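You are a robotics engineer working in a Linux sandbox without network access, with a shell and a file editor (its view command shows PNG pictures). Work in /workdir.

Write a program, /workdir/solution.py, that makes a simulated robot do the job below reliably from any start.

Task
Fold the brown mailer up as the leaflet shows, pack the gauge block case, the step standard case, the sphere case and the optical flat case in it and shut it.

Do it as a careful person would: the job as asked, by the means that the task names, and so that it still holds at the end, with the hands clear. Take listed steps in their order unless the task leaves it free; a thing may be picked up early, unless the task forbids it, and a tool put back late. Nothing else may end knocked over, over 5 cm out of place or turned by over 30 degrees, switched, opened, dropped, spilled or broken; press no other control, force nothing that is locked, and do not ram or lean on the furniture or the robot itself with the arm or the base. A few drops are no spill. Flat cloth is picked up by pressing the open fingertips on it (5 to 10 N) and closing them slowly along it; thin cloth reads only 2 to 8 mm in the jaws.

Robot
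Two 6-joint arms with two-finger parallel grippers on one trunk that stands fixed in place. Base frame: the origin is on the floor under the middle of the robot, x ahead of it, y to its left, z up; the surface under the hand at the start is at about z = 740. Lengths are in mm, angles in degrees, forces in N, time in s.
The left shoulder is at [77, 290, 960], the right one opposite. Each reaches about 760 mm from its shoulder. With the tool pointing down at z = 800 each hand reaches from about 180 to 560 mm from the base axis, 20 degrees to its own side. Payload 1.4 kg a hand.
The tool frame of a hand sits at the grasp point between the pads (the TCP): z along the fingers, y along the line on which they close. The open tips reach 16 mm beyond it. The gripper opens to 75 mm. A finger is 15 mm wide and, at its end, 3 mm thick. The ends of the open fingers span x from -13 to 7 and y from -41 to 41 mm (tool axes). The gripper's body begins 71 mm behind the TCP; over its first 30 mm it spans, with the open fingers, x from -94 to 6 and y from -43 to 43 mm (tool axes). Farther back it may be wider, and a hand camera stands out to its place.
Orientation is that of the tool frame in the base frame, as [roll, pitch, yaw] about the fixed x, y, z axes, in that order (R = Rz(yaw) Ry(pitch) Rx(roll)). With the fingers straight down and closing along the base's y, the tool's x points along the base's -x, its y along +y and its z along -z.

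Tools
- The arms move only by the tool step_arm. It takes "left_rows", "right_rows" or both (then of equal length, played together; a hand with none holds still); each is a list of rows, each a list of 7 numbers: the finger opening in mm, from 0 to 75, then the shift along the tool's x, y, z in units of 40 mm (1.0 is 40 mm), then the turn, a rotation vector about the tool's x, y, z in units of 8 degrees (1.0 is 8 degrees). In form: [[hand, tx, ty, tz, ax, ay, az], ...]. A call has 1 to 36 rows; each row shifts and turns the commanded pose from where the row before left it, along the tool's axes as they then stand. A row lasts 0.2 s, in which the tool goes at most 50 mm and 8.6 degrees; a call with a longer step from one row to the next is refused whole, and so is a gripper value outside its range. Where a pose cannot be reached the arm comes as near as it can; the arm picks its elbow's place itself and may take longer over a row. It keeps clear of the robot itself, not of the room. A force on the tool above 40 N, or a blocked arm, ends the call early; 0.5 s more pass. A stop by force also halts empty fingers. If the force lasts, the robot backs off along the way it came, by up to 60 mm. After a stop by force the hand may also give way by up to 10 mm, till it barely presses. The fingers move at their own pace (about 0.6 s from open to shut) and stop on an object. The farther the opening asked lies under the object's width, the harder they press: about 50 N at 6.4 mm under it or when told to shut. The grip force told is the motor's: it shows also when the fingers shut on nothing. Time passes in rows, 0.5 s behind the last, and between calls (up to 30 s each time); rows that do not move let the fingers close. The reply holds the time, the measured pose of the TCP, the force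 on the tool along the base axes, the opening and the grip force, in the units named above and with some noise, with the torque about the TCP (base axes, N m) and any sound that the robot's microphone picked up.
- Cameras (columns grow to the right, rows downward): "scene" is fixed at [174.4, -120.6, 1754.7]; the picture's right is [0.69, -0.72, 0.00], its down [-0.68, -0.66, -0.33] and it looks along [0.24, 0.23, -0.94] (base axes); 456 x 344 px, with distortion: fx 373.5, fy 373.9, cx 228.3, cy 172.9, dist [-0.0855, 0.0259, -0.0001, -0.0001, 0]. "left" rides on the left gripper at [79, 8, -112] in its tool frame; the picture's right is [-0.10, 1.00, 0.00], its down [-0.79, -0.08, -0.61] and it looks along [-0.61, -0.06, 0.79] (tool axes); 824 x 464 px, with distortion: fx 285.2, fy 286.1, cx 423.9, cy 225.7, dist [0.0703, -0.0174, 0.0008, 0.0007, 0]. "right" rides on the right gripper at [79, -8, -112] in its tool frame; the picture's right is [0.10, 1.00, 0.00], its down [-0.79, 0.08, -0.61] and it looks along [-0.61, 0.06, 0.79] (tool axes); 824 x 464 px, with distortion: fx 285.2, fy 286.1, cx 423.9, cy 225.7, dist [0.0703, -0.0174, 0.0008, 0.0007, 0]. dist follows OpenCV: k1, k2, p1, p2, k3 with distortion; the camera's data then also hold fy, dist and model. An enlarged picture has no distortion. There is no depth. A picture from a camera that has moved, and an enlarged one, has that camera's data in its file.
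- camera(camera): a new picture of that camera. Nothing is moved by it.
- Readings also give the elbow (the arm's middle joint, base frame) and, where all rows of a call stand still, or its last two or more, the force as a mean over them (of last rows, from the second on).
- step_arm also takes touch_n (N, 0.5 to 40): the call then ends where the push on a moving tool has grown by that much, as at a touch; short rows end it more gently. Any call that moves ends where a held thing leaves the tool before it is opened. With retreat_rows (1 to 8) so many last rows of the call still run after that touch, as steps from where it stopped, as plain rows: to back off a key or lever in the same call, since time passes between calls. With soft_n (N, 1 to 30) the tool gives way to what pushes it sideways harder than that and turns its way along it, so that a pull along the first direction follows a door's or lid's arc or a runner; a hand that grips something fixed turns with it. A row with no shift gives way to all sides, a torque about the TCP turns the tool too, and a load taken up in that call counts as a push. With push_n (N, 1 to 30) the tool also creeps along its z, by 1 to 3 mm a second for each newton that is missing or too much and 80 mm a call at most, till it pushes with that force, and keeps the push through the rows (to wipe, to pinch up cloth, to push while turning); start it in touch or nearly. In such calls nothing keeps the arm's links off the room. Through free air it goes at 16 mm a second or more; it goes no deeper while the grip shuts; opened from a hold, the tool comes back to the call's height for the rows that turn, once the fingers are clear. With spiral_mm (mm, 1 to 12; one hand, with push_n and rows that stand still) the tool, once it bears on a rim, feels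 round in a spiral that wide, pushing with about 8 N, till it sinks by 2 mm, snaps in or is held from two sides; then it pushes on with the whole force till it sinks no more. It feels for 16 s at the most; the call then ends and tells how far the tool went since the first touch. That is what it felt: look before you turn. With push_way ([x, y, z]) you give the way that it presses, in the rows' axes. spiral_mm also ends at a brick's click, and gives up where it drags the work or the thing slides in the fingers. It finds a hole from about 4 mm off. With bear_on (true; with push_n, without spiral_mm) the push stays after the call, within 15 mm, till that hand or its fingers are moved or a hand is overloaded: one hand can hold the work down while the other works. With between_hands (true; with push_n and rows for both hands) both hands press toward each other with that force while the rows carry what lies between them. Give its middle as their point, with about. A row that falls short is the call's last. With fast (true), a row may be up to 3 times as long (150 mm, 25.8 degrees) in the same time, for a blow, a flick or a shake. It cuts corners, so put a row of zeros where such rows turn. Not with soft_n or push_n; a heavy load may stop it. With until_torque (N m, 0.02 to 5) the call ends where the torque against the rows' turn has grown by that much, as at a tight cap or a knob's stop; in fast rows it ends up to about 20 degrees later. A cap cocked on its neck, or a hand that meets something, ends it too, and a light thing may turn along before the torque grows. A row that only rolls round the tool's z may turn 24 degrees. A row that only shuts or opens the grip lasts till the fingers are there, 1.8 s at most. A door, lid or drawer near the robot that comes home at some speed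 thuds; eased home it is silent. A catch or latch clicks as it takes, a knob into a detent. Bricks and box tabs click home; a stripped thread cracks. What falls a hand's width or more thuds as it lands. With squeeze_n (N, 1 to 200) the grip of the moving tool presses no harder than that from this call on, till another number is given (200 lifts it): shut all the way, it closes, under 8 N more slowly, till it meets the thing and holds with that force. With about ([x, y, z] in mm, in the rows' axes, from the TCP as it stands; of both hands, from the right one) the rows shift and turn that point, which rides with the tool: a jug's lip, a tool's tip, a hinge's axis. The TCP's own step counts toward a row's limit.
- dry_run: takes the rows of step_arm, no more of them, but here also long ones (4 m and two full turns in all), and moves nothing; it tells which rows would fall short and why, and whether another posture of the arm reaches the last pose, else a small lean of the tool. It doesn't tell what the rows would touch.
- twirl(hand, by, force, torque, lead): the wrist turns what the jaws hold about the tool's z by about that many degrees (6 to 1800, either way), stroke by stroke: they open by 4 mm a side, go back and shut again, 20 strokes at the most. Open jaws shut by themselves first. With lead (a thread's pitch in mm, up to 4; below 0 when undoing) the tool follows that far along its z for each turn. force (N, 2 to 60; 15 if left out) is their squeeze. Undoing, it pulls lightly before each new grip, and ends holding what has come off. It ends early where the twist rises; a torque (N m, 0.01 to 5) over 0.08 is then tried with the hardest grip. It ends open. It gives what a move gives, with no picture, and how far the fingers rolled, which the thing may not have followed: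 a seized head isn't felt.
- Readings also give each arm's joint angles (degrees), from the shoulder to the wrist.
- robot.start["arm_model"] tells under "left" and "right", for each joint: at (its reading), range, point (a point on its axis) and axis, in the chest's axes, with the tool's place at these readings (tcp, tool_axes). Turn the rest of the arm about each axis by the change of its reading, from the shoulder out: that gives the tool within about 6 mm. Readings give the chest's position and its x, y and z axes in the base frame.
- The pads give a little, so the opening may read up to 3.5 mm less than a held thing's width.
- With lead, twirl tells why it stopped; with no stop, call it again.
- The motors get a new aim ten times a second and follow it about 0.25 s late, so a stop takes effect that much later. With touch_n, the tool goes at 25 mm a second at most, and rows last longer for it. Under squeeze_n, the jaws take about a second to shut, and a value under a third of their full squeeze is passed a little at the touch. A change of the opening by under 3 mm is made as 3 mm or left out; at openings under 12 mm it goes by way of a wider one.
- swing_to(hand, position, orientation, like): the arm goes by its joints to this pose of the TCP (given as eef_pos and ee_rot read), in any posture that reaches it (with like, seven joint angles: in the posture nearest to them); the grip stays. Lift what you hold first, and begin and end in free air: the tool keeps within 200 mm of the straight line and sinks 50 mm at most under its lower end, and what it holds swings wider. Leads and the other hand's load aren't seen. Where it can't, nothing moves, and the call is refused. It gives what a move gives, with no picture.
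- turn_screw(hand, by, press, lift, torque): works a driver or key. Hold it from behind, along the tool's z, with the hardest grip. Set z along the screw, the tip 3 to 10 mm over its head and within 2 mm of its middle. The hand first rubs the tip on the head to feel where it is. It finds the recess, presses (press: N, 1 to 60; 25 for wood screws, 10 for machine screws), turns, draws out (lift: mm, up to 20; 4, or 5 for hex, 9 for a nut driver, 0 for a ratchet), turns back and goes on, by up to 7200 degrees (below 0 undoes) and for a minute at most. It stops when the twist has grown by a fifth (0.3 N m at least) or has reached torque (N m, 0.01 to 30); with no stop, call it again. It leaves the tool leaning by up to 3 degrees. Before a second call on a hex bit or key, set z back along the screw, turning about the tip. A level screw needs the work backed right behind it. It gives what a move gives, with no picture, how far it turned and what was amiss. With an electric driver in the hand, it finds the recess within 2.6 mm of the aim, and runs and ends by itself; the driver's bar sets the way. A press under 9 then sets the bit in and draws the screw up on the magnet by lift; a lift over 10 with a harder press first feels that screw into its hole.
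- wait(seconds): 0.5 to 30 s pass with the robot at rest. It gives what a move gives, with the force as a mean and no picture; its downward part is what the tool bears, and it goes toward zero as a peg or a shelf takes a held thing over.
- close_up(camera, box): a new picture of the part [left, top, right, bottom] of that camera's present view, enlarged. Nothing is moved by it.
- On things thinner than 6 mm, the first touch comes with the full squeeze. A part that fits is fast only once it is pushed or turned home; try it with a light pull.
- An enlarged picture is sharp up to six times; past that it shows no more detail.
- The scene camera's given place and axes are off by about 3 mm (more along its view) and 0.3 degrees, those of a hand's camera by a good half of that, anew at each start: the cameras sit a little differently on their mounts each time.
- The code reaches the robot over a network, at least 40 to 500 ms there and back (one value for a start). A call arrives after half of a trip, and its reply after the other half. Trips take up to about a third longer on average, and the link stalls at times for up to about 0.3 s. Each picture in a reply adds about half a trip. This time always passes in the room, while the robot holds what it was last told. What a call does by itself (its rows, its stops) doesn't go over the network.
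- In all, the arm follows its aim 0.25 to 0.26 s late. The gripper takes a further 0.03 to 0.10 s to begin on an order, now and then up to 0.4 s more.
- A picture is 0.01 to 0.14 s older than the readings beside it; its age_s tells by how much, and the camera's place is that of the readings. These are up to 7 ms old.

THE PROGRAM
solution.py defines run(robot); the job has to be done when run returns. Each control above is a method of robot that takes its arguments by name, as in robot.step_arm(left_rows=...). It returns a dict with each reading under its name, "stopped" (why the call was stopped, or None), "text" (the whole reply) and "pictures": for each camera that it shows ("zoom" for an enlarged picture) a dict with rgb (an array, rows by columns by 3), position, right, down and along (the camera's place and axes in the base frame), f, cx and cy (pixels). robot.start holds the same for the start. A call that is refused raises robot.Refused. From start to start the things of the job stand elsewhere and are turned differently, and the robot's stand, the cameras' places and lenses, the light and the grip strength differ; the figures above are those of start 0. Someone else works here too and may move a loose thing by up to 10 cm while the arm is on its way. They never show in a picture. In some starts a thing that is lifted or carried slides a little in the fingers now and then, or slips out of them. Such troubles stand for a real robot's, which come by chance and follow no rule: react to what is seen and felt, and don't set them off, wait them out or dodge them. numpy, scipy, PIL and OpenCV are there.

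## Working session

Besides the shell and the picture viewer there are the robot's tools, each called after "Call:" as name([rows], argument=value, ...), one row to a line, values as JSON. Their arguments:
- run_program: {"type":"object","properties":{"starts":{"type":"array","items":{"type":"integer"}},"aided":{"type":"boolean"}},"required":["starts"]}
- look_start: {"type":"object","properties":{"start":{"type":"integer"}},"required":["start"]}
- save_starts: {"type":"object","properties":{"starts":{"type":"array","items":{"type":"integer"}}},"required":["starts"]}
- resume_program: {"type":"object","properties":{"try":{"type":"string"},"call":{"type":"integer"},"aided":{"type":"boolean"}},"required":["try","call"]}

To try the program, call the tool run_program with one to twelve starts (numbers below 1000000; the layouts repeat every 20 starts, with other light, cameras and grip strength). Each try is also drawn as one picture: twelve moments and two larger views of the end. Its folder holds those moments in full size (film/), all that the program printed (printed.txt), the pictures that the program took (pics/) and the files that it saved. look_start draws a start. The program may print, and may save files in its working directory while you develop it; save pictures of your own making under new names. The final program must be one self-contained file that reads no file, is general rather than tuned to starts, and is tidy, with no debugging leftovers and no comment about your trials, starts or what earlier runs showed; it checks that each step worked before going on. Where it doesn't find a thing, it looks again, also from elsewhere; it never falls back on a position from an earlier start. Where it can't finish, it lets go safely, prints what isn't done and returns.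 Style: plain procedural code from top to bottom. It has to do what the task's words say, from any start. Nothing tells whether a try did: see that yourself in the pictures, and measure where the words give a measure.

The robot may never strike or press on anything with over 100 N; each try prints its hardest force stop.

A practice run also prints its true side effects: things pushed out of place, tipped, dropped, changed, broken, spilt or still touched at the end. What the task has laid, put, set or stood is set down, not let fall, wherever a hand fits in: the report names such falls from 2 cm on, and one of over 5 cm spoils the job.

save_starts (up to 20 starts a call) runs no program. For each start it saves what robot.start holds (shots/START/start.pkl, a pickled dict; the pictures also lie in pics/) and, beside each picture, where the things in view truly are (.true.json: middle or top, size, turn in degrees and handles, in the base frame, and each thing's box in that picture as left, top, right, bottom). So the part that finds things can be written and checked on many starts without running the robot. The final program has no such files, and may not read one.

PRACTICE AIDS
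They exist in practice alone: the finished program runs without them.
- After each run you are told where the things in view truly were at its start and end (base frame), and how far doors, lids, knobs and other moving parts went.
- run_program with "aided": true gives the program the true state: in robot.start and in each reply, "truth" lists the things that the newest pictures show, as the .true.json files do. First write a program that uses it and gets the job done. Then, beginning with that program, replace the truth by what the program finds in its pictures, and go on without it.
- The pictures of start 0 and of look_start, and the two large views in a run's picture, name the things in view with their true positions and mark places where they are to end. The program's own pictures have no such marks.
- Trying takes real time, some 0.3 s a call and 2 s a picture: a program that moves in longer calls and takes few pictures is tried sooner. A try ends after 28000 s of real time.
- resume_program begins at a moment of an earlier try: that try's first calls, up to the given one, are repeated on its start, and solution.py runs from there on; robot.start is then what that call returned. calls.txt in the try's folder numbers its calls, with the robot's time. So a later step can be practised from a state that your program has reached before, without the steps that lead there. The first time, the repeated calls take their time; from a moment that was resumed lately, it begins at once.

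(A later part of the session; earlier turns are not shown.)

```bash
cd /workdir && awk '/===== 3/,0' runs/088_start34/log.txt | cut -c1-260 | head -90
```

```text
===== 3 the back wall call 265
#266 hold r(79,-69,17) e(1,-3,1) F(-1,0,-1) o0.0 g37 
#268 hold r(77,-70,3) e(-0,0,0) F(2,1,-3) o0.0 g36 
#269 hold r(75,-69,3) e(-2,1,0) F(-1,1,-20) o0.0 g37 
#270 pry l(77,106,52) e(-0,1,1) F(0,0,-1) o74.4 g0 
#271 GLANCE (2.2,-2.3,-0.0) True
#272 pry l(78,104,17) e(1,1,1) F(0,-0,0) o74.4 g0 
#274 pry l(79,138,1) e(2,-2,1) F(-2,-1,-7) o74.4 g0 
#275 pry l(78,90,37) e(1,-23,-3) F(1,-0,-1) o74.4 g0 
#277 start_wall l(76,148,60) e(-1,-2,-0) F(2,-0,1) o74.4 g0 
#278 grip_ear l(79,153,30) e(-0,-0,-0) F(-0,-1,-0) o35.6 g0 
#279 grip_ear l(80,129,-1) e(1,-1,-0) F(-1,-1,0) o35.6 g0 
#280 grip_ear grip l 0.0 
#281 lift r(73,-67,103) e(-2,1,0) F(-0,0,1) o0.0 g37 
#282 start_wall r(-43,-203,127) e(-1,1,-1) F(-2,-1,1) o0.0 g36 
#283 let_go_ear l(80,130,-2) e(1,-0,-1) F(-0,-1,1) o0.0 g40 
#284 let_go_ear grip l 30.0 
#285 let_go_ear l(-6,214,130) e(-1,1,0) F(-1,0,-1) o30.0 g0 
#286 survey l(-11,252,205) e(1,0,-0) F(0,-1,0) o0.0 g40 r(-45,-213,202) e(-2,2,-2) F(0,0,0) o0.0 g36 
#288 FIT (345.3,-15.4,2.1) true(341,-23,3) dis 0.002 back=-0~0 Lbaear=-0~1[0] 0.6s
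#289 hold r(75,-69,15) e(-2,1,1) F(-0,0,0) o0.0 g36 
#291 hold r(78,-70,3) e(1,0,0) F(-1,0,-3) o0.0 g36 
#292 hold r(77,-69,3) e(0,1,0) F(1,-1,-21) o0.0 g37 
#293 pry l(77,142,44) e(-0,0,-1) F(-1,1,-1) o74.8 g0 
#294 GLANCE (2.8,-2.6,-0.0) True
#295 pry l(78,139,10) e(1,-1,-0) F(-1,-0,-1) o74.8 g0 
#299 pry l(78,138,2) e(1,-2,2) F(0,-1,-4) o74.8 g0 
#300 pry l(78,91,39) e(1,-22,-1) F(1,-1,1) o74.8 g0 
#302 start_wall l(78,148,61) e(1,-2,1) F(-2,1,-0) o74.8 g0 
#303 grip_ear l(80,153,30) e(1,0,-0) F(0,-0,-0) o36.0 g0 
#304 grip_ear l(80,129,-0) e(1,-1,1) F(1,-1,-0) o36.0 g0 
#305 grip_ear grip l 0.0 
#306 lift r(74,-67,102) e(-0,0,-1) F(-0,0,2) o0.0 g37 
#307 start_wall r(-42,-203,127) e(-0,1,-1) F(-1,-1,-0) o0.0 g37 Lfrear=-1
#308 let_go_ear l(81,129,-0) e(2,-1,1) F(-0,-1,0) o0.0 g40 
#309 let_go_ear grip l 30.0 
#310 let_go_ear l(-5,213,132) e(0,0,2) F(-2,1,-1) o30.0 g0 
#311 survey l(-12,252,206) e(-0,-0,1) F(1,-1,1) o0.0 g40 r(-43,-214,203) e(-1,1,-2) F(0,0,1) o0.0 g37 
#313 FIT (345.4,-15.7,2.0) true(341,-23,2) dis 0.001 back=-0~0 Lbaear=-0~1[0] 0.5s
#314 hold r(77,-69,13) e(0,1,-1) F(-0,-0,-0) o0.0 g37 
#315 hold r(77,-71,3) e(0,-1,0) F(2,1,-3) o0.0 g36 
#316 hold r(75,-71,2) e(-2,-1,-1) F(-0,-1,-21) o0.0 g37 
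#317 pry l(78,143,47) e(1,1,2) F(0,0,-0) o75.2 g0 
#318 GLANCE (2.8,-2.5,0.0) True
#319 pry l(79,140,12) e(2,-0,2) F(0,0,-1) o75.2 g0 
#323 pry l(78,139,2) e(1,-1,2) F(-1,0,-5) o74.8 g0 
#324 pry l(79,91,39) e(2,-22,-1) F(-1,0,0) o75.2 g0 
#326 start_wall l(76,149,60) e(-1,-1,0) F(-1,-0,0) o75.2 g0 
#327 grip_ear l(78,153,30) e(-1,-0,-0) F(-1,-0,1) o36.0 g0 
#328 grip_ear l(77,130,-4) e(-2,1,-3) F(1,0,0) o36.0 g0 
#329 grip_ear grip l 0.0 
#330 lift r(73,-69,103) e(-1,-1,0) F(2,-0,0) o0.0 g37 
#331 start_wall r(-41,-204,128) e(0,1,-1) F(-1,1,-0) o0.0 g37 
#332 let_go_ear l(77,130,-4) e(-2,-0,-3) F(-0,-1,-0) o0.0 g40 
#333 let_go_ear grip l 30.0 
#334 let_go_ear l(-5,214,130) e(-1,1,-0) F(-0,0,-0) o30.0 g0 
#335 survey l(-12,253,203) e(-1,1,-2) F(0,-1,-0) o0.0 g40 r(-43,-214,204) e(-1,1,-1) F(1,0,0) o0.0 g36 
#337 FIT (345.4,-15.6,2.0) true(341,-23,2) dis 0.002 back=-0~0 Lbaear=-0~1[0] 0.6s
#338 hold r(76,-69,15) e(-1,1,1) F(-0,1,-0) o0.0 g36 
#339 hold r(76,-70,3) e(-1,0,0) F(-0,0,-3) o0.0 g36 
#340 hold r(76,-70,3) e(-1,-0,0) F(-1,-1,-20) o0.0 g36 
#341 pry l(76,143,44) e(-1,1,-1) F(-0,-0,-1) o74.4 g0 
#342 GLANCE (2.7,-2.9,-0.0) True
#343 pry l(78,141,10) e(1,1,-0) F(-2,0,0) o74.4 g0 
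#347 pry l(76,139,2) e(-1,-1,2) F(-1,-0,-5) o74.4 g0 
#348 pry l(77,91,37) e(-0,-22,-3) F(-0,-1,0) o74.4 g0 
#350 start_wall l(76,149,61) e(-1,-1,1) F(-1,0,-1) o74.4 g0 
#351 grip_ear l(78,154,30) e(-1,1,-1) F(2,-0,0) o35.6 g0 
#353 grip_ear l(80,130,-3) e(1,-0,-2) F(-0,-0,-1) o35.6 g0 
#354 grip_ear grip l 0.0 
#355 lift r(73,-66,102) e(-1,1,-1) F(1,0,1) o0.0 g36 
#356 start_wall r(-43,-203,127) e(-1,1,-1) F(-2,-0,-1) o0.0 g36 
#357 let_go_ear l(80,129,-2) e(1,-1,-1) F(-1,1,1) o0.0 g41 
#358 let_go_ear grip l 30.0 
#359 let_go_ear l(-5,213,131) e(-0,0,1) F(-1,1,0) o30.0 g0 
#360 survey l(-12,251,205) e(-0,-1,-0) F(0,-0,0) o0.0 g40 r(-43,-214,203) e(-1,1,-1) F(1,0,0) o0.0 g36 
#362 FIT (345.4,-15.3,2.0) true(341,-23,2) dis 0.002 back=-0~0 Lbaear=-0~1[0] 0.5s
#363 hold r(77,-70,14) e(0,0,0) F(0,0,-1) o0.0 g36 
#364 hold r(77,-70,4) e(0,0,1) F(-1,1,-3) o0.0 g37 
#365 hold r(75,-71,2) e(-2,-1,-1) F(-1,-0,-20) o0.0 g36 
#366 pry l(78,141,46) e(1,-1,1) F(-0,-0,0) o75.2 g0 
#367 GLANCE (2.9,-3.0,-0.0) True
#368 pry l(78,138,11) e(1,-2,1) F(-1,-0,-0) o75.2 g0 
#372 pry l(80,139,2) e(3,-1,2) F(1,0,-4) o74.8 g0 
#373 pry l(80,90,40) e(3,-23,0) F(2,-0,0) o75.2 g0 
#375 start_wall l(79,149,62) e(2,-1,2) F(-2,2,0) o75.2 g0 
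#376 grip_ear l(82,153,31) e(3,0,1) F(2,-0,-1) o36.0 g0 
#378 grip_ear l(79,130,-1) e(-0,-0,-0) F(1,-0,-0) o36.0 g0 
#379 grip_ear grip l 0.0 
#380 lift r(73,-67,102) e(-1,0,-1) F(-0,-0,0) o0.0 g36 
```

```bash
cd /workdir && awk '/===== 14/,0' runs/088_start51/log.txt | cut -c1-220 | head -170
```

```text
===== 14 shutting the lid call 797
#798 hold_rim r(-19,-96,67) e(1,-0,2) F(-0,0,-1) o0.0 g35 
#799 GLANCE (3.2,2.0,0.7) True
#800 hold_rim r(-17,-95,61) e(-2,-1,-0) F(1,0,-0) o0.0 g35 
#804 hold_rim r(-17,-82,62) e(-1,0,1) F(0,-0,-1) o0.0 g35 
#805 <genexpr> r(-15,-82,62) e(0,-0,1) F(-1,-1,-5) o0.0 g35 
#806 <genexpr> r(-16,-82,61) e(-0,0,-0) F(-1,-1,-14) o0.0 g35 
#807 lower_lid l(62,-19,198) e(0,1,7) F(-0,-0,-0) o51.8 g0 Rinn=96 Rtop=84
#808 lower_lid l(27,-17,170) e(0,3,-7) F(-4,2,-2) o51.8 g0 
#809 lower_lid l(32,-22,179) e(5,-2,1) F(-3,2,-2) o51.8 g0 lid=2
#810 lower_lid l(29,-21,176) e(1,-1,-1) F(-2,1,-2) o51.8 g0 lid=3 tuck=74
#811 lower_lid l(19,-16,154) e(-6,4,-13) F(-2,1,2) o51.8 g0 lid=2
#812 lower_lid l(27,-22,170) e(3,-2,3) F(1,-0,-0) o51.8 g0 tuck=70
#813 lower_lid l(28,-22,173) e(3,-2,6) F(-0,-0,-1) o51.8 g0 lid=4 tuck=90
#814 lower_lid l(22,-21,165) e(-0,-1,5) F(3,-1,-1) o51.8 g0 lid=6 tuck=105
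#815 lower_lid l(17,-18,152) e(-6,2,-9) F(-2,2,-2) o51.8 g0 lid=3 Rtop=85 tuck=109
#816 lower_lid l(21,-21,156) e(-1,-1,-4) F(-0,1,-2) o51.8 g1 tuck=106
#817 lower_lid l(37,-25,173) e(18,-5,16) F(2,-0,-1) o36.2 g2 lid=9 Rinn=95 tuck=116
#818 lower_lid l(25,-21,159) e(5,-1,2) F(0,1,-1) o36.2 g2 tuck=113
#819 lower_lid l(16,-18,148) e(-3,2,-9) F(-3,3,-1) o36.2 g2 
#820 lower_lid l(23,-25,169) e(12,-5,20) F(1,-2,-5) o36.5 g3 lid=19 tuck=109
STOPPED 821 stopped in row 2 (left hand): the held thing left the tool; the commanded pose is now the measured one
#821 lower_lid l(10,-17,141) e(0,0,0) F(3,-1,-1) o35.9 g1 lid=28 tuck=99
#822 lower_lid r(-19,-81,58) e(-4,1,-3) F(-2,-2,-13) o0.0 g35 M(418,-18,1,-4) ga(400,13,13,176) op(394,-55,12,-3) Rinn=90 Rtop=90 sp(442,-52,15,-93) st(452,9,12,177) tuck=96
#823 lower_lid l(-7,-15,142) e(-18,5,-7) F(4,-1,-2) o35.9 g1 tuck=103
#824 lower_lid l(3,-16,146) e(-8,4,-3) F(1,-1,-3) o35.9 g1 lid=23 tuck=110
#825 lower_lid l(13,-27,155) e(17,-7,18) F(1,1,-5) o36.2 g3 lid=34 tuck=116
#826 lower_lid l(4,-24,146) e(8,-4,9) F(2,-0,-4) o37.5 g8 lid=40 tuck=128
#827 lower_lid l(-14,-13,126) e(-10,7,-12) F(4,-1,-2) o36.2 g2 lid=36
#828 withdraw grip l 75.1 lid=29 tuck=108
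#829 withdraw l(6,29,183) e(1,-0,-3) F(-3,1,-0) o75.1 g0 lid=17 tuck=70
#830 lift l(3,29,217) e(-2,-1,-9) F(2,0,1) o75.1 g0 r(-20,-86,96) e(-5,-3,-6) F(0,1,0) o0.0 g35 back=91
#831 survey l(-52,195,205) e(1,-0,1) F(-1,0,0) o0.0 g38 r(-22,-219,201) e(-2,-0,-3) F(-0,-0,-0) o0.0 g36 
#835 FIT (414.8,-15.4,-3.8) true(418,-18,-4) dis 0.001 lid=12~0 tuck=71~0[70] Rwin=94~1[90] Lwin=108~1[91] back=95~0 front=90~0 0.4s
#836 hold_rim r(-20,-84,71) e(0,-0,-1) F(0,0,0) o0.0 g36 
#837 GLANCE (-1.9,0.9,0.2) True
#838 hold_rim r(-23,-83,67) e(-1,-0,-1) F(-0,0,-0) o0.0 g34 
#842 hold_rim r(-23,-83,61) e(-1,-0,-0) F(-1,0,-2) o0.0 g35 
#843 <genexpr> r(-23,-83,61) e(-1,0,-0) F(-0,-1,-4) o0.0 g35 
#844 <genexpr> r(-23,-83,61) e(-2,1,-1) F(-1,-1,-13) o0.0 g35 
#845 lower_lid l(2,-19,175) e(-1,1,-1) F(2,-2,0) o52.4 g0 
#846 lower_lid l(-5,-19,161) e(3,1,-1) F(4,-1,-0) o52.4 g0 tuck=73
#847 lower_lid l(-3,-21,155) e(5,-1,3) F(1,0,-1) o52.4 g0 lid=24 tuck=78
#848 lower_lid l(-7,-20,153) e(0,-0,0) F(2,0,-1) o52.4 g0 lid=27
#849 lower_lid l(-9,-20,149) e(-2,-0,4) F(2,1,-2) o52.4 g1 lid=29 tuck=85
#850 lower_lid l(-9,-20,148) e(-2,-0,2) F(2,-1,-4) o52.7 g1 tuck=91
#851 lower_lid l(-16,-20,137) e(-7,0,-4) F(3,-1,-4) o35.9 g1 lid=37 tuck=105
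#852 lower_lid l(-9,-19,144) e(0,1,3) F(-1,-0,-4) o35.9 g1 lid=31
#853 lower_lid l(-18,-19,135) e(-3,1,4) F(3,-0,-6) o35.9 g2 lid=38 tuck=108
#854 lower_lid l(-18,-19,135) e(-3,1,4) F(4,-1,-5) o35.9 g2 
#855 lower_lid l(-17,-20,134) e(-3,0,3) F(4,-2,-5) o35.9 g2 tuck=113
#856 lower_lid l(-9,-17,114) e(11,3,-8) F(-2,2,-3) o35.9 g1 lid=26 tuck=135
#857 lower_lid l(-9,-18,114) e(10,2,-8) F(-0,-1,-1) o35.9 g1 
#858 lower_lid l(-12,-19,114) e(8,1,-8) F(-2,0,-1) o35.9 g2 
#859 lower_lid l(-21,-19,102) e(11,1,-1) F(-1,1,-1) o35.9 g1 lid=32 tuck=134
#860 lower_lid l(-24,-19,101) e(8,1,-3) F(-3,0,1) o36.2 g4 lid=35 tuck=132
#861 lower_lid l(-24,-18,101) e(8,2,-3) F(-3,0,-0) o36.2 g3 
STOPPED 862 stopped in row 4 (left hand): the held thing left the tool; the commanded pose is now the measured one
#862 lower_lid l(-12,-23,104) e(0,0,0) F(0,-0,-2) o35.9 g1 lid=39 Rwin=92
#863 lower_lid r(-25,-82,59) e(-4,1,-2) F(-2,-2,-12) o0.0 g35 M(418,-20,1,-3) ga(400,11,13,176) op(393,-57,12,-3) Rinn=89 Rtop=92 Rwin=91 sp(441,-54,15,-93) st(451,7,12,177)
#864 lower_lid l(-33,-22,90) e(6,-2,5) F(-3,0,0) o36.2 g3 M(416,-21,2,-3) ga(398,9,13,176) lid=43 op(391,-59,12,-2) Rinn=87 Rtop=94 st(449,6,12,178) tuck=129
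#865 lower_lid l(-35,-22,89) e(4,-2,4) F(-3,1,-1) o36.2 g3 lid=45 op(391,-61,12,-2) sp(439,-56,15,-91)
#866 lower_lid l(-36,-22,88) e(3,-2,4) F(-2,1,-2) o36.2 g2 tuck=127
STOPPED 867 stopped in row 3 (left hand): the held thing left the tool; the commanded pose is now the measured one
#867 lower_lid l(-27,-27,88) e(0,0,0) F(0,1,-0) o35.9 g1 M(417,-21,1,-1) lid=56 op(394,-60,12,-1) Rinn=85 Rtop=95 Rwin=96 sp(442,-55,15,-91) st(450,7,12,-180) tuck=125
#868 lower_lid r(-30,-84,56) e(-9,-1,-6) F(-1,-4,-12) o0.0 g35 M(417,-23,1,-1) op(393,-62,12,-1) Rwin=94 st(449,5,12,-180)
#869 withdraw grip l 74.8 lid=39 Rwin=91 tuck=76
#870 withdraw l(-60,23,124) e(-2,-1,-2) F(0,1,0) o74.8 g0 ga(398,7,13,178) lid=29 sp(441,-56,15,-90)
#871 lift l(-60,23,163) e(-3,-1,-3) F(-0,-0,2) o74.8 g0 r(-28,-87,96) e(-6,-4,-6) F(1,1,1) o0.0 g35 
#872 survey l(-45,214,202) e(-1,2,-3) F(1,0,0) o0.0 g38 r(-23,-220,200) e(-3,-2,-5) F(1,1,0) o0.0 g35 
#876 FIT (412.5,-18.2,-0.4) true(416,-23,-1) dis 0.000 lid=24~0 tuck=77~1[75] Rwin=94~4[90] Lwin=108~4[91] back=95~0 front=90~0 0.5s
#877 hold_rim r(-21,-84,72) e(-1,0,0) F(1,0,-0) o0.0 g35 
#878 GLANCE (-0.4,0.1,0.4) True
#879 hold_rim r(-21,-84,67) e(-2,-0,-1) F(-1,-1,-1) o0.0 g35 
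#881 hold_rim r(-19,-85,61) e(1,-1,-0) F(1,-1,-2) o0.0 g35 
#882 <genexpr> r(-19,-85,61) e(1,-1,-1) F(-1,-1,-4) o0.0 g34 
#883 <genexpr> r(-19,-85,61) e(1,-1,-1) F(-0,-0,-12) o0.0 g34 
#884 squeeze_corner l(-15,-24,202) e(-0,1,-1) F(1,-0,1) o74.5 g0 
#885 squeeze_corner l(-16,-25,146) e(-1,-1,2) F(-0,-1,-0) o74.5 g0 lid=31 tuck=83
#886 squeeze_corner l(-9,-24,130) e(-4,0,-0) F(1,1,-1) o69.7 g0 lid=33 tuck=101
#887 squeeze_corner l(-2,-25,115) e(-4,-1,0) F(0,-0,0) o57.5 g0 lid=26 tuck=79
#888 squeeze_corner l(15,-25,118) e(3,-1,14) F(2,-3,-4) o50.0 g40 lid=18 tuck=88
#889 squeeze_corner l(31,-26,120) e(8,-2,22) F(2,-3,-6) o49.7 g49 lid=11 tuck=97
#891 squeeze_corner l(6,-23,102) e(1,2,-2) F(0,0,-0) o49.7 g0 lid=24 tuck=74
#892 squeeze_corner l(-5,-24,121) e(0,0,0) F(-1,0,0) o65.9 g0 
#893 squeeze_corner l(-11,-24,137) e(-0,0,-1) F(-0,-0,1) o74.8 g0 
#894 withdraw grip l 74.8 
#895 withdraw l(-36,11,194) e(-0,1,1) F(1,0,1) o74.8 g0 
#896 lift l(-36,10,233) e(-0,-1,0) F(1,-1,1) o74.8 g0 r(-18,-85,103) e(2,-1,1) F(-0,-1,-0) o0.0 g35 
#897 survey l(-32,215,205) e(-1,1,-0) F(1,-0,1) o0.0 g38 r(-33,-217,206) e(-0,-0,1) F(1,-1,-0) o0.0 g35 
#899 FIT (413.6,-19.3,-0.4) true(416,-23,-1) dis 0.000 lid=19~0 tuck=73~1[73] Rwin=93~4[90] Lwin=108~4[91] back=94~0 front=90~0 0.7s
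#900 hold_rim r(-18,-83,74) e(2,1,2) F(-0,-0,-1) o0.0 g35 
#901 GLANCE (-2.0,0.9,0.3) True
#902 hold_rim r(-21,-82,68) e(0,1,0) F(-0,1,-1) o0.0 g35 
#904 hold_rim r(-23,-84,61) e(-1,-1,-0) F(-0,-1,-1) o0.0 g35 
#905 <genexpr> r(-22,-84,61) e(-1,-1,-1) F(-1,-1,-4) o0.0 g35 
#906 <genexpr> r(-23,-84,60) e(-1,-1,-1) F(-1,-2,-12) o0.0 g35 
#907 lower_lid l(8,-23,173) e(-2,1,-1) F(1,-1,0) o52.1 g0 
#908 lower_lid l(-15,-19,153) e(3,1,-1) F(1,0,-1) o52.1 g0 lid=25 tuck=76
#909 lower_lid l(-12,-21,147) e(4,-1,1) F(2,0,-2) o52.1 g0 lid=35
#910 lower_lid l(-15,-20,146) e(1,0,-0) F(2,-0,-1) o52.1 g0 
#911 lower_lid l(-16,-20,140) e(-0,-0,1) F(1,0,-2) o52.1 g0 lid=41
#912 lower_lid l(-18,-22,137) e(-2,-2,2) F(2,-0,-3) o36.2 g0 lid=44
#913 lower_lid l(-19,-21,135) e(-3,-1,1) F(4,-2,-2) o36.2 g1 
#914 lower_lid l(-27,-22,126) e(-6,-2,2) F(2,0,-4) o36.2 g1 lid=52
#915 lower_lid l(-27,-22,126) e(-6,-2,2) F(3,0,-4) o36.5 g2 
#916 lower_lid l(-27,-21,126) e(-6,-1,2) F(4,-0,-4) o36.5 g3 
#917 lower_lid l(-26,-22,127) e(-6,-2,5) F(4,1,-6) o36.7 g2 
#918 lower_lid l(-25,-22,127) e(-5,-2,5) F(5,1,-7) o36.7 g3 
#919 lower_lid l(-24,-22,127) e(-5,-2,5) F(5,0,-7) o36.7 g3 lid=54
#920 lower_lid l(-32,-5,87) e(-1,15,-17) F(5,-0,-2) o36.5 g1 M(431,-29,1,-10) ga(417,4,13,168) lid=77 op(401,-64,12,-10) sp(450,-66,15,-100) st(468,-7,12,170)
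#921 lower_lid l(-30,-14,97) e(2,6,-6) F(5,-2,-3) o36.5 g2 lid=71
#922 lower_lid l(-7,-21,114) e(25,-1,10) F(0,0,0) o35.9 g0 lid=54
#923 withdraw grip l 75.1 lid=56
#924 withdraw l(-45,28,153) e(1,-2,1) F(-1,1,1) o75.1 g0 lid=40
#925 lift l(-47,29,191) e(-1,-1,-0) F(1,-0,1) o75.1 g0 r(-21,-84,103) e(0,-1,1) F(-1,-0,0) o0.0 g35 
#926 survey l(-40,198,205) e(0,-0,0) F(0,0,-0) o0.0 g38 r(-34,-218,205) e(-0,-1,1) F(1,0,0) o0.0 g35 
#928 FIT (428.3,-27.0,-10.4) true(431,-29,-10) dis 0.000 lid=36~0 tuck=79~1[75] Rwin=93~4[90] Lwin=108~4[91] back=94~0 front=88~0 0.7s
#929 hold_rim r(-18,-84,73) e(2,-0,1) F(0,-0,-0) o0.0 g35 
#930 GLANCE (-1.7,1.5,0.6) True
#931 hold_rim r(-19,-85,68) e(2,-2,-0) F(-2,-1,1) o0.0 g35 
#935 hold_rim r(-22,-83,61) e(-1,0,-1) F(1,0,-1) o0.0 g35 
#936 <genexpr> r(-21,-83,61) e(-1,0,-0) F(-1,-1,-5) o0.0 g35 
#937 <genexpr> r(-22,-82,61) e(-1,0,-1) F(-1,-1,-12) o0.0 g35 
#938 squeeze_corner l(-44,-19,170) e(-1,1,-2) F(2,-1,1) o75.1 g0 
#939 squeeze_corner l(-43,-20,114) e(-0,0,2) F(0,0,-0) o75.1 g0 lid=44 tuck=84
#940 squeeze_corner l(-36,-19,100) e(-5,1,-2) F(1,-1,-1) o69.9 g0 lid=46 tuck=100
#941 squeeze_corner l(-30,-19,85) e(-9,1,-3) F(2,-1,-1) o58.1 g0 lid=51 tuck=117
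#942 squeeze_corner l(-22,-21,77) e(-12,-1,-4) F(2,-1,-0) o45.4 g1 tuck=133
#943 squeeze_corner l(-6,-22,80) e(-6,-2,1) F(1,-0,-1) o30.0 g1 back=90 lid=40 tuck=152
#945 squeeze_corner l(-14,-22,80) e(3,-2,-0) F(-2,0,-0) o50.2 g1 lid=33 tuck=122
#946 squeeze_corner l(-29,-20,93) e(1,-0,-0) F(-1,2,1) o66.2 g0 tuck=90
#947 squeeze_corner l(-38,-20,107) e(0,0,-0) F(0,0,1) o75.1 g0 
#948 withdraw grip l 75.1 
#949 withdraw l(-62,14,164) e(1,-1,0) F(-1,1,1) o75.1 g0 
#950 lift l(-62,15,203) e(1,-0,0) F(1,1,1) o75.1 g0 r(-21,-82,104) e(0,1,2) F(-0,-0,1) o0.0 g35 
#951 survey l(-75,189,205) e(-0,0,0) F(1,1,0) o0.0 g39 r(4,-218,204) e(-0,1,-0) F(1,0,0) o0.0 g35 Ltop=93
#953 FIT (427.2,-26.6,-10.3) true(431,-29,-10) dis 0.000 lid=30~0 tuck=94~1[90] Rwin=93~4[90] Lwin=108~4[91] back=93~0 front=89~0 0.4s
#954 hold_rim r(-20,-84,73) e(0,0,1) F(-0,-1,0) o0.0 g35 
#955 GLANCE (-0.4,1.2,0.8) True
#956 hold_rim r(-22,-84,67) e(-3,-1,-1) F(0,-0,-0) o0.0 g36 
#960 hold_rim r(-18,-86,61) e(2,-3,-0) F(-0,0,-2) o0.0 g35 
#961 <genexpr> r(-17,-86,61) e(2,-3,-1) F(-1,-2,-4) o0.0 g35 
#962 <genexpr> r(-18,-85,60) e(1,-2,-1) F(-1,-0,-14) o0.0 g34 
#963 lower_lid l(-26,-20,143) e(-0,-0,0) F(-1,0,-0) o51.8 g0 
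#964 lower_lid l(-28,-19,128) e(1,1,-2) F(0,0,-1) o52.1 g0 lid=37 tuck=100
#965 lower_lid l(-24,-20,125) e(1,0,-1) F(1,0,-2) o52.1 g0 tuck=110
#966 lower_lid l(-26,-20,124) e(2,0,-1) F(-1,2,-1) o52.1 g0 
#967 lower_lid l(-26,-20,122) e(3,-0,1) F(0,-0,-1) o36.2 g1 lid=39 tuck=113
#968 lower_lid l(-33,-20,108) e(-2,-0,-2) F(2,-1,-1) o36.2 g1 lid=48 tuck=115
#969 lower_lid l(-32,-19,102) e(-0,1,-2) F(0,0,-2) o36.2 g0 lid=50 tuck=121
#970 lower_lid l(-32,-19,87) e(7,1,3) F(1,-0,-1) o36.2 g1 tuck=125
#971 lower_lid l(-33,-20,86) e(6,0,2) F(-1,0,-1) o36.2 g1 
#972 lower_lid l(-35,-20,85) e(4,-0,1) F(-1,0,-1) o36.2 g1 
#973 lower_lid l(-39,-20,70) e(3,-0,2) F(0,-0,-1) o36.2 g1 lid=60 tuck=124
#974 lower_lid l(-40,-20,70) e(2,-0,2) F(-1,1,-1) o36.2 g1 
#975 withdraw grip r 0.0 
#976 withdraw r(-38,-108,99) e(2,-1,-0) F(-1,-1,1) o0.0 g35 
#977 lower_lid l(-23,-19,75) e(-9,1,-9) F(-1,-0,-2) o42.9 g0 lid=77 tuck=100
#978 lower_lid l(-17,-16,68) e(-0,4,-5) F(-0,-0,-3) o60.2 g0 lid=82 tuck=96
#979 lower_lid l(-14,-17,59) e(3,3,-6) F(1,-0,-2) o64.0 g0 lid=91 tuck=92
#980 lower_lid l(-15,-17,60) e(3,3,-3) F(2,-1,-9) o64.0 g0 
#982 lower_lid l(-16,-19,75) e(1,1,-0) F(0,0,0) o64.0 g0 lid=78 tuck=99
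#983 withdraw grip l 75.1 
#984 withdraw l(-16,29,124) e(1,-0,-0) F(-0,0,0) o75.1 g0 
#985 lift l(-17,29,164) e(-0,-0,0) F(-0,0,1) o75.1 g0 r(-39,-109,140) e(1,-2,-0) F(-0,-1,0) o0.0 g35 
#986 survey l(-70,238,204) e(0,-1,-0) F(-2,0,-1) o0.0 g38 r(5,-221,204) e(0,-2,-0) F(-0,-0,-1) o0.0 g35 
#988 FIT (426.8,-25.9,-10.9) true(430,-30,-11) dis 0.000 lid=77~0 tuck=98~0 Rwin=93~4[90] Lwin=108~4[91] back=93~0 front=89~0 0.3s
#989 press_lid l(-2,15,100) e(0,-1,-0) F(-0,0,-1) o0.0 g39 back=91
#990 press_lid l(-31,2,59) e(-1,2,1) F(1,0,-14) o0.0 g38 lid=91 tuck=90
```

```bash
cd /workdir && cat dev/p2.py
```

```text
# ---------------------------------------------------------------- the mailer's shape

THICK = 3.0
CARGO = np.array([(u, v, w) for u in (-45, 50) for v in (-65, 65) for w in (3, 27)])     # where the cases come to lie
LABEL = np.array([(u, v, 0) for u in (126, 202) for v in (-60, 60)])                     # white, on the lid's outer face


def both_sides(half):
    return half + [(u, -v) for u, v in half[::-1]]


def make_panels():
    """For each panel: its parent, a point of its crease, the way out from the crease and its outline in the blank."""
    panels = {
        'floor': (None, (0, 0), (1, 0), both_sides([(-54, 88.2), (54, 88.2)])),
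        'front': ('floor', (-54, 0), (-1, 0),
                  both_sides([(-100.3, 0.1), (-102.3, 6.3), (-106, 9.8), (-111.1, 11.2), (-111.1, 85), (-54, 85)])),
        'back': ('floor', (54, 0), (1, 0), both_sides([(54, 85), (112.2, 85)])),
        'lid': ('back', (112, 0), (1, 0), both_sides([(112.2, 77.3), (216.7, 77.3)])),
        'tuck': ('lid', (216.5, 0), (1, 0),
                 both_sides([(216.7, 72), (246, 72), (254.4, 70.3), (261.7, 65.4), (266.3, 58.4), (268.1, 50)]))}
    ear = [(57.3, 85), (57.3, 129.9), (61.3, 134), (93.4, 134), (107.5, 109.5), (109.2, 85)]
    paired = {
        'front ear': ('front', 85, [(-u, v) for u, v in ear]),
        'back ear': ('back', 85, ear),
        'outer': ('floor', 88.2, [(-53.8, 88.2), (-55.1, 95), (-55, 146.3), (55, 146.3), (55.1, 95), (53.8, 88.2)]),
        'top': ('outer', 146.3, [(-51, 146.3), (-50.5, 153), (50.5, 153), (51, 146.3)]),
        'inner': ('top', 153, [(-50.5, 153), (-47.7, 208), (-39, 208), (-36.6, 210.6), (-19.8, 210.6), (-17.3, 208),
                               (17.3, 208), (19.8, 210.6), (36.6, 210.6), (39, 208), (47.7, 208), (50.5, 153)]),
        'wing': ('lid', 77, [(115.1, 77.3), (115.9, 84.5), (119.5, 92.7), (125.3, 100.5), (134.4, 109.2),
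                             (147.5, 118.6), (159, 125.3), (192.5, 125.3), (209.9, 77.3)])}
    for side, s in SIGN.items():
        for name, (parent, v, outline) in paired.items():
            panels[side + ' ' + name] = (parent if parent in panels else side + ' ' + parent, (0, s * v), (0, s),
                                         [(a, s * b) for a, b in outline])
    return panels


def make_rim():
    """Points along the rim of every panel but for its own crease: their places, the rim's direction and the panel's number."""
    places, ways, owners = [], [], []
    for k, (parent, crease, out, outline) in enumerate(PANELS.values()):
        corners = np.array(outline, float)
        for a, b in zip(corners, np.roll(corners, -1, 0)):
            count = 0 if parent and ((a + b) / 2 - crease) @ out < 1 else int(np.linalg.norm(b - a) / 5)
            for s in (np.arange(count) + 0.5) / max(count, 1):
                places.append([*(a + (b - a) * s), 0])
                ways.append([*unit(b - a), 0])
                owners.append(k)
    return np.array(places), np.array(ways), np.array(owners)


def make_outline(name):
    corners = np.array(PANELS[name][3], float)
    return np.vstack([np.linspace(a, b, max(1, int(np.linalg.norm(b - a) / 15)), endpoint=False)
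                      for a, b in zip(corners, np.roll(corners, -1, 0))])


PANELS = make_panels()
NAMES = list(PANELS)
RIM, RIM_WAY, RIM_OWNER = make_rim()
OUTLINES = [make_outline(name) for name in NAMES]
OUTLINE = np.vstack([np.c_[outline, np.full(len(outline), THICK / 2)] for outline in OUTLINES])
OUTLINE_OWNER = np.repeat(np.arange(len(NAMES)), [len(outline) for outline in OUTLINES])


def panel_frames(angles):
    """Where each panel's flat coordinates go, in the mailer's frame, at these crease angles."""
    frames = {'floor': np.eye(4)}
    for name in NAMES[1:]:
        parent, crease, out, _ = PANELS[name]
        R, c = turn((out[1], -out[0], 0), angles.get(name, 0.0)), np.array([*crease, THICK / 2])
        frames[name] = frames[parent] @ pose(c - R @ c, R)
    return frames


# ---------------------------------------------------------------- pictures

def camera_pose(picture):
    U, _, V = np.linalg.svd(np.array([picture['right'], picture['down'], picture['along']], float).T)
    return pose(picture['position'], U @ V)


def to_pixels(picture, X):
    """Pixels of points given in the camera's frame."""
    depth = np.maximum(X[..., 2], 1e-3)
    x, y = X[..., 0] / depth, X[..., 1] / depth
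    if 'dist' in picture:
        k1, k2, p1, p2, _ = picture['dist']
        r2 = np.minimum(x * x + y * y, 3.5)
        g = 1 + k1 * r2 + k2 * r2 * r2
        x, y = x * g + 2 * p1 * x * y + p2 * (r2 + 2 * x * x), y * g + p1 * (r2 + 2 * y * y) + 2 * p2 * x * y
    return np.clip(np.stack([picture['f'] * x + picture['cx'], picture.get('fy', picture['f']) * y + picture['cy']], -1),
                   -5000, 5000)


def sample(image, pixels):
    return cv2.remap(image, pixels[..., 0].astype(np.float32), pixels[..., 1].astype(np.float32), cv2.INTER_LINEAR,
                     borderMode=cv2.BORDER_REPLICATE)


def fill_hull(image, pixels, value=1):
    cv2.fillConvexPoly(image, cv2.convexHull(np.round(pixels * 8).astype(np.int32)), value, shift=3)


def hand_shape(opening):
    """The corners of the two fingers and of the gripper's body, in the tool's frame."""
    finger = ((-6, 16, 3), (-22, -8, 8), (-52, -35, 18), (-90, -62, 27))
    fingers = [[(x, s * (opening / 2 + y), z) for far, z, thick in finger for x in (far, 6) for y in (0, thick)] for s in (1, -1)]
    return fingers + [[(x, y, z) for x in (-94, 10) for y in (-54, 54) for z in (-60, -100)]]


def make_view(camera, picture, C, hidden):
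    """A picture with its camera's pose and its colours, taken against those of the table top."""
    image = cv2.GaussianBlur(picture['rgb'].astype(np.float32), (0, 0), 0.8) + 2
    logs = np.log(image)
    warm, green, light = logs[..., 0] - logs[..., 2], logs[..., 1] - (logs[..., 0] + logs[..., 2]) / 2, image.mean(2)
    if camera not in job.tints:
        bright = light > 0.6 * np.percentile(light, 85)
        table = bright & (warm < np.percentile(warm[bright], 8) + 0.1)
        job.tints[camera] = [np.median(colour[table]) for colour in (warm, green, light)]
    warm, green, light = warm - job.tints[camera][0], green - job.tints[camera][1], light / job.tints[camera][2] * ~hidden
    card = (warm > 0.47) & (np.abs(green) < 0.14) & (light > 0.15)
    bare = (warm < 0.4) & (light > 0.5)
    evidence = cv2.resize(card.astype(np.float32) - bare, None, fx=0.25, fy=0.25, interpolation=cv2.INTER_AREA)
    return SimpleNamespace(picture=picture, C=C, warm=warm, green=green, light=light, card=card, bare=bare, evidence=evidence)


def look(camera):
    picture = job.robot.camera(camera=camera)['pictures'][camera]
    hidden = np.zeros(picture['rgb'].shape[:2], np.uint8)
    if camera == 'scene':
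        return make_view(camera, picture, camera_pose(picture), hidden > 0)
    mount = invert(read_pose(job.reply, camera)) @ camera_pose(picture) @ job.arms[camera].seat
    for part in hand_shape(job.reply[camera + '_opening']):
        fill_hull(hidden, to_pixels(picture, carry(invert(mount), part)))
    view = make_view(camera, picture, where(camera) @ mount, cv2.dilate(hidden, np.ones((9, 9), np.uint8)) > 0)
    view.mount = mount
    return view


def climb(score, start, steps, halvings):
    """Searches from start for the highest score, in ever smaller steps along each axis."""
    x, best = np.array(start, float), score(np.array(start, float))
    for scale in 0.5 ** np.arange(halvings + 1):
        for _ in range(8):
            before = best
            for step in np.vstack([np.diag(steps), -np.diag(steps)]) * scale:
                value = score(x + step)
                if value > best:
                    x, best = x + step, value
            if best == before:
                break
    return x, best


# ---------------------------------------------------------------- finding the mailer

def silhouette(picture, frames):
    """The rim points on the mailer's outline, for panel frames in the camera's frame: their flat places, panels,
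    pixels and outward normals."""
    rows, columns = picture['rgb'].shape[:2]
    mask = np.zeros((rows, columns), np.uint8)
    for T, outline in zip(frames, OUTLINES):
        for w in (0, THICK / 2, THICK):
            X = carry(T, np.c_[outline, np.full(len(outline), w)])
            if (X[:, 2] > 10).sum() > 2:
                cv2.fillPoly(mask, [np.round(to_pixels(picture, X[X[:, 2] > 10]) * 8).astype(np.int32)], 1, shift=3)
    middle = RIM + [0, 0, THICK / 2]
    X = placed(frames, middle, RIM_OWNER)
    pixels = to_pixels(picture, X)
    along = to_pixels(picture, placed(frames, middle + RIM_WAY, RIM_OWNER)) - pixels
    size = np.linalg.norm(along, axis=1)
    normals = np.c_[along[:, 1], -along[:, 0]] / np.maximum(size, 1e-6)[:, None]
    ok = ((X[:, 2] > 30) & (np.hypot(X[:, 0], X[:, 1]) < 1.7 * X[:, 2]) & (pixels > 5).all(1)
          & (pixels < [columns - 6, rows - 6]).all(1) & (size > 0.25 * picture['f'] / np.maximum(X[:, 2], 1)))
    rise = ((to_pixels(picture, placed(frames, RIM + [0, 0, THICK], RIM_OWNER)) - pixels) * normals).sum(1)
    ahead, behind = [sample(mask, (pixels + s * (np.abs(rise) + 2.5)[:, None] * normals)[None])[0] for s in (1, -1)]
    ok &= ahead != behind
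    outward = np.where(ahead < behind, 1, -1)
    places = np.c_[RIM[:, :2], np.where(rise * outward > 0, THICK, 0)]
    return (places[ok], RIM_OWNER[ok], to_pixels(picture, placed(frames, places, RIM_OWNER))[ok],
            (normals * outward[:, None])[ok])


def placed(frames, places, owners):
    return np.einsum('nij,nj->ni', frames[owners, :3, :3], places) + frames[owners, :3, 3]


def find_edges(view, pixels, normals, reach):
    """How far along each normal the card gives way to a lit background, and whether it does."""
    s = np.arange(-reach - 3, reach + 3.01, 0.5)
    line = pixels[:, None] + s[None, :, None] * normals[:, None]
    warm, light, green = sample(view.warm, line), sample(view.light, line), sample(view.green, line)
    inside, outside, slope, s = warm[:, :-12], warm[:, 12:], warm[:, 4:-8] - warm[:, 8:-4], s[6:-6]
    ok = (inside > 0.4) & (outside < 0.4) & (inside - outside > 0.25) & (light[:, 12:] > 0.45) & (green[:, :-12] > -0.14)
    k = np.clip(np.argmax(np.where(ok, slope * (1 - 0.4 * np.abs(s) / reach), -1), 1), 1, len(s) - 2)
    i = np.arange(len(pixels))
    a, b, c = slope[i, k - 1], slope[i, k], slope[i, k + 1]
    return s[k] + 0.5 * np.clip(0.5 * (a - c) / np.minimum(a - 2 * b + c, -1e-4), -1, 1), ok[i, k] & (b > 0.13)


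def frames_of(M, angles):
    return M @ np.array(list(panel_frames(angles).values()))


def align(views, frames_at, start, spread, reaches):
    """Lays the outline on the card's edges. frames_at gives the panels' frames in each camera for a set of numbers,
    which are expected within spread of zero. Gives the numbers, how sure each is and the edges' misses."""
    x, doubt, misses = np.array(start, float), np.array(spread, float), np.zeros(0)
    for reach in reaches:
        edges = []
        for view, frames in zip(views, frames_at(x)):
            places, owners, pixels, normals = silhouette(view.picture, frames)
            off, ok = find_edges(view, pixels, normals, reach) if len(pixels) else (np.zeros(0), np.zeros(0, bool))
            edges.append((places[ok], owners[ok], normals[ok], ((pixels * normals).sum(1) + off)[ok]))

        def misses_at(x):
            return np.concatenate([(to_pixels(view.picture, placed(frames, places, owners)) * normals).sum(1) - goal
                                   for view, frames, (places, owners, normals, goal) in zip(views, frames_at(x), edges)])

        misses = misses_at(x)
        J = np.array([misses_at(x + d) - misses for d in np.eye(len(x)) * 0.01]).T / 0.01
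        for _ in range(4):
            weight = 1 / (1 + (misses * 4 / reach) ** 2) / (0.4 + reach / 8) ** 2
            covariance = np.linalg.inv(J.T @ (J * weight[:, None]) + np.diag(np.power(spread, -2.0)))
            step = -covariance @ (J.T @ (weight * misses) + x / np.square(spread))
            x, misses, doubt = x + step, misses + J @ step, np.sqrt(np.diag(covariance))
    return x, doubt, misses


def covered(view, frames):
    """The part of a view's evidence that the mailer covers: with its card (1) or its label (2)."""
    frames = invert(view.C) @ frames
    pixels, lid = to_pixels(view.picture, placed(frames, OUTLINE, OUTLINE_OWNER)), frames[NAMES.index('lid')]
    mask = np.zeros(view.evidence.shape, np.uint8)
    for outline in np.split(np.round((pixels - 1.5) * 2).astype(np.int32), np.cumsum([len(o) for o in OUTLINES[:-1]])):
        cv2.fillPoly(mask, [outline], 1, shift=3)
    if invert(lid)[2, 3] < 0:
        fill_hull(mask, (to_pixels(view.picture, carry(lid, LABEL)) - 1.5) / 4, 2)
    return mask


def agreement(views, M, angles):
    frames = frames_of(M, angles)
    return sum(view.evidence[covered(view, frames) == 1].sum() for view in views)


def near_table(view):
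    """The part of a view's evidence that shows the table on this side of the leaflet, whose drawings are brown too."""
    rows, columns = np.indices(view.evidence.shape) * 4
    rays = np.dstack([columns - view.picture['cx'], rows - view.picture['cy'], 0 * rows + view.picture['f']]) @ view.C[:3, :3].T
    return rays[..., 0] * (view.C[2, 3] - TABLE) < rays[..., 2] * (view.C[0, 3] - 630)


def disagreement(views):
    """The share of the mailer, as it is believed to be, that the views contradict."""
    frames, wrong, seen = frames_of(job.M, job.angles), 0, 1
    for view in views:
        mask, spot = covered(view, frames), np.ones((3, 3), np.uint8)
        core, around = cv2.erode(mask % 2, spot), (cv2.dilate(mask, spot, iterations=6) > 0) & (cv2.dilate(mask, spot) == 0)
        if 'left outer' in job.locked:
            fill_hull(core, (to_pixels(view.picture, carry(invert(view.C) @ job.M, CARGO)) - 1.5) / 4, 0)
        inside = view.evidence[core > 0]
        wrong += (inside < -0.5).sum() + (view.evidence[around & near_table(view)] > 0.9).sum()
        seen += (inside > 0.5).sum()
    return wrong / seen if seen > 100 else 1.0


def moved(M, x):
    return M @ pose([x[0], x[1], 0], turn(UP, x[2]))


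def search_mailer(views, reach, turns):
    """Tries places all round the one where the mailer was expected, and takes the best."""
    def score(x):
        return agreement(views, moved(job.M, x), job.angles)

    steps = np.arange(-reach, reach + 1, 40)
    tries = sorted(((u, v, yaw) for u in steps for v in steps for yaw in range(-turns, turns + 1, 20)), key=score)
    job.M = moved(job.M, max((climb(score, x, (16, 16, 8), 3) for x in tries[-4:]), key=lambda found: found[1])[0])


def fit_mailer(views, loose):
    """Fits the mailer's pose and creases to the views. The loose creases may be far from their expected angles."""
    loose = [name for name in loose if name not in job.locked]
    names = [name for name in dict.fromkeys([*loose, *job.angles]) if name not in job.locked]
    expected = np.array([job.angles.get(name, 0.0) for name in names])
    spread = np.r_[30, 30, 15, [30 if name in loose else 4 for name in names], np.full(2 * len(views), 0.12)]
    count = 3 + len(names)

    def state(x):
        return moved(job.M, x), {**job.locked, **dict(zip(names, expected + x[3:]))}

    def score(x):
        return agreement(views, *state(x)) - 2 * np.square(x / spread[:len(x)]).sum()

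    def frames_at(x):
        frames = frames_of(*state(x[:count]))
        return [invert(nudge(view.C, np.r_[0, 0, 0, tilt, 0])) @ frames for view, tilt in zip(views, x[count:].reshape(-1, 2))]

    x = np.zeros(count)
    for _ in range(2):
        x[:3] = climb(lambda shift: score(np.r_[shift, x[3:]]), x[:3], (8, 8, 4), 2)[0]
        for k in range(3, 3 + len(loose)):
            x[k] = max(np.arange(-10, 106, 5) - expected[k - 3], key=lambda a: score(np.r_[x[:k], a, x[k + 1:]]))
    x, doubt, _ = align(views, frames_at, np.r_[x, np.zeros(2 * len(views))], spread, (10, 6, 4, 3))
    job.M, job.angles = state(x[:count])
    job.doubt = dict(zip(names, doubt[3:]))


def glance(hand):
    """Corrects the mailer's pose by a picture from where the hand is. Tells whether it lies where it was thought to."""
    view = look(hand)
    x = align([view], lambda x: [invert(view.C) @ frames_of(moved(job.M, x), job.angles)], np.zeros(3), (2, 2, 0.4), (10, 6, 4))[0]
    job.M = moved(job.M, x)
    return disagreement([view]) < 0.1


# ---------------------------------------------------------------- calibration

def place_camera(view):
    """The camera's pose as the outline of the flat blank shows it, or None."""
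    frames = frames_of(job.M, {})
    _, _, pixels, normals = silhouette(view.picture, invert(view.C) @ frames)
    if len(pixels) < 60:
        return None
    steps = np.arange(-48, 49, 3.0)
    shifts = np.stack(np.meshgrid(steps, steps), -1).reshape(-1, 1, 2)
    card, bare = [cv2.GaussianBlur(mask.astype(np.float32), (0, 0), 3) for mask in (view.card, view.bare)]
    score = (sample(card, pixels - 6 * normals + shifts) * sample(bare, pixels + 6 * normals + shifts)).sum(1)
    dx, dy = np.degrees(shifts[np.argmax(score), 0] / view.picture['f']) * 0.85
    x, _, misses = align([view], lambda x: [invert(nudge(view.C, x)) @ frames], (0, 0, 0, dy, -dx, 0),
                         (20, 20, 20, 5, 5, 5), (16, 12, 8, 6, 4, 3))
    good = np.abs(misses) < 1
    return nudge(view.C, x) if good.sum() > 70 and good.mean() > 0.75 else None


def camera_shift(views):
    """How the camera sits off its told place, from where the tip of the shut fingers shows in these views."""
    tip = carry(invert(views[0].mount), (6, 0, 16))
    expected = to_pixels(views[0].picture, tip)
    grid = np.stack(np.meshgrid(np.arange(-120, 121), np.arange(-100, 161)), -1) / 8 + expected
    grey = np.percentile([sample(view.picture['rgb'].mean(2).astype(np.float32), grid) for view in views], 70, axis=0)
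    dark = grey < (np.median(grey[:20]) + np.percentile(grey[-40:], 10)) / 2
    top = np.argmax(dark.sum(1) > 24)
    off = np.array([grid[top + 24:top + 80][dark[top + 24:top + 80]][:, 0].mean(), grid[top, 0, 1]]) - expected
    return pose(np.r_[-off * tip[2] / views[0].picture['f'], 0]) if np.abs(off).max() < 9 else np.eye(4)


def parked(hand):
    return pose([300, SIGN[hand] * 300, 985], attitude())


def fit_errors(arm):
    """Fits the arm's errors to the poses that its camera saw. Gives each view's miss in mm."""
    torques = [weight_torques(arm, q) for q, _ in arm.views]

    def misses(x):
        errors = USUAL_ERRORS + x * ERROR_SPREAD
        offs = [invert(true_pose(arm, q, errors, t)) @ T for (q, T), t in zip(arm.views, torques)]
        return np.concatenate([np.r_[D[:3, 3] / 0.7, cv2.Rodrigues(D[:3, :3])[0].ravel() * 400] for D in offs] + [x * 0.5])

    found = least_squares(misses, (arm.errors - USUAL_ERRORS) / ERROR_SPREAD, loss='soft_l1', f_scale=2.0, max_nfev=30,
                          diff_step=1e-3)
    arm.errors = USUAL_ERRORS + found.x * ERROR_SPREAD
    arm.aim = true_pose(arm, arm.q)
    return np.linalg.norm(found.fun[:-len(found.x)].reshape(-1, 6)[:, :3], axis=1) * 0.7


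def calibrate(hand):
    """Looks at the flat blank from the postures that the job uses, and learns where the hand truly is."""
    arm, s = job.arms[hand], SIGN[hand]
    arm.views, arm.grip, views = [], 0, []
    stops = [(-20, 110, 170, 0, 10, 0), (-60, 170, 90, 10, 0, -20), (0, 170, 80, -60, 10, 0), (10, 150, 120, -85, 40, 10),
             (70, 120, 100, -100, 25, 0), (130, 60, 130, -70, 10, 15), (40, 0, 90, -30, 0, 20), (-30, -40, 110, -10, 25, -15),
             (-80, 10, 80, 20, 20, 0), (-60, 60, 70, -80, 30, -15), (0, 90, 70, -90, 0, 15), (20, 220, 195, -15, 5, 0)]
    for u, v, w, yaw, pitch, roll in stops:
        T = pose(job.M[:3, 3]) @ tool_at([u, s * v, w], attitude(s * yaw, pitch, s * roll))
        if ease(hand, T) < 3:
            continue
        travel({hand: [T, T]})
        views.append(look(hand))
        C = place_camera(views[-1])
        if C is not None:
            arm.views.append((joints_now(hand), C @ invert(views[-1].mount)))
            if len(arm.views) == 1:
                fit_errors(arm)
    travel({hand: parked(hand)})
    if len(arm.views) < 5:
        return False
    shift, mount = camera_shift(views), views[0].mount
    arm.seat = arm.seat @ shift
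    arm.views = [(q, T @ mount @ invert(mount @ shift)) for q, T in arm.views]
    misses = fit_errors(arm)
    while misses.max() > 3 and len(arm.views) > 6:
        del arm.views[np.argmax(misses)]
        misses = fit_errors(arm)
    return np.sort(misses)[-2] < 3


def find_blank(known=False):
    """Finds the flat blank and calibrates both arms on it. It has to lie still from the first picture to the last."""
    for _ in range(4):
        travel({hand: [parked(hand)] * 2 for hand in HANDS})
        if not known:
            job.M = on_table(400, 0, 0)
            views = [look(camera) for camera in (*HANDS, 'scene')]
            search_mailer(views, 200, 60)
            fit_mailer(views[2:], ())
        if all(calibrate(hand) for hand in HANDS):
            before = job.M
            move({'left': [parked('left')] * 2})
            fit_mailer([look('left')], ())
            if apart(before, job.M)[0] < 6 and apart(before, job.M)[1] < 1.5:
                job.M = before
                return
        known = False
    raise Unfinished('the flat mailer was not found')
```

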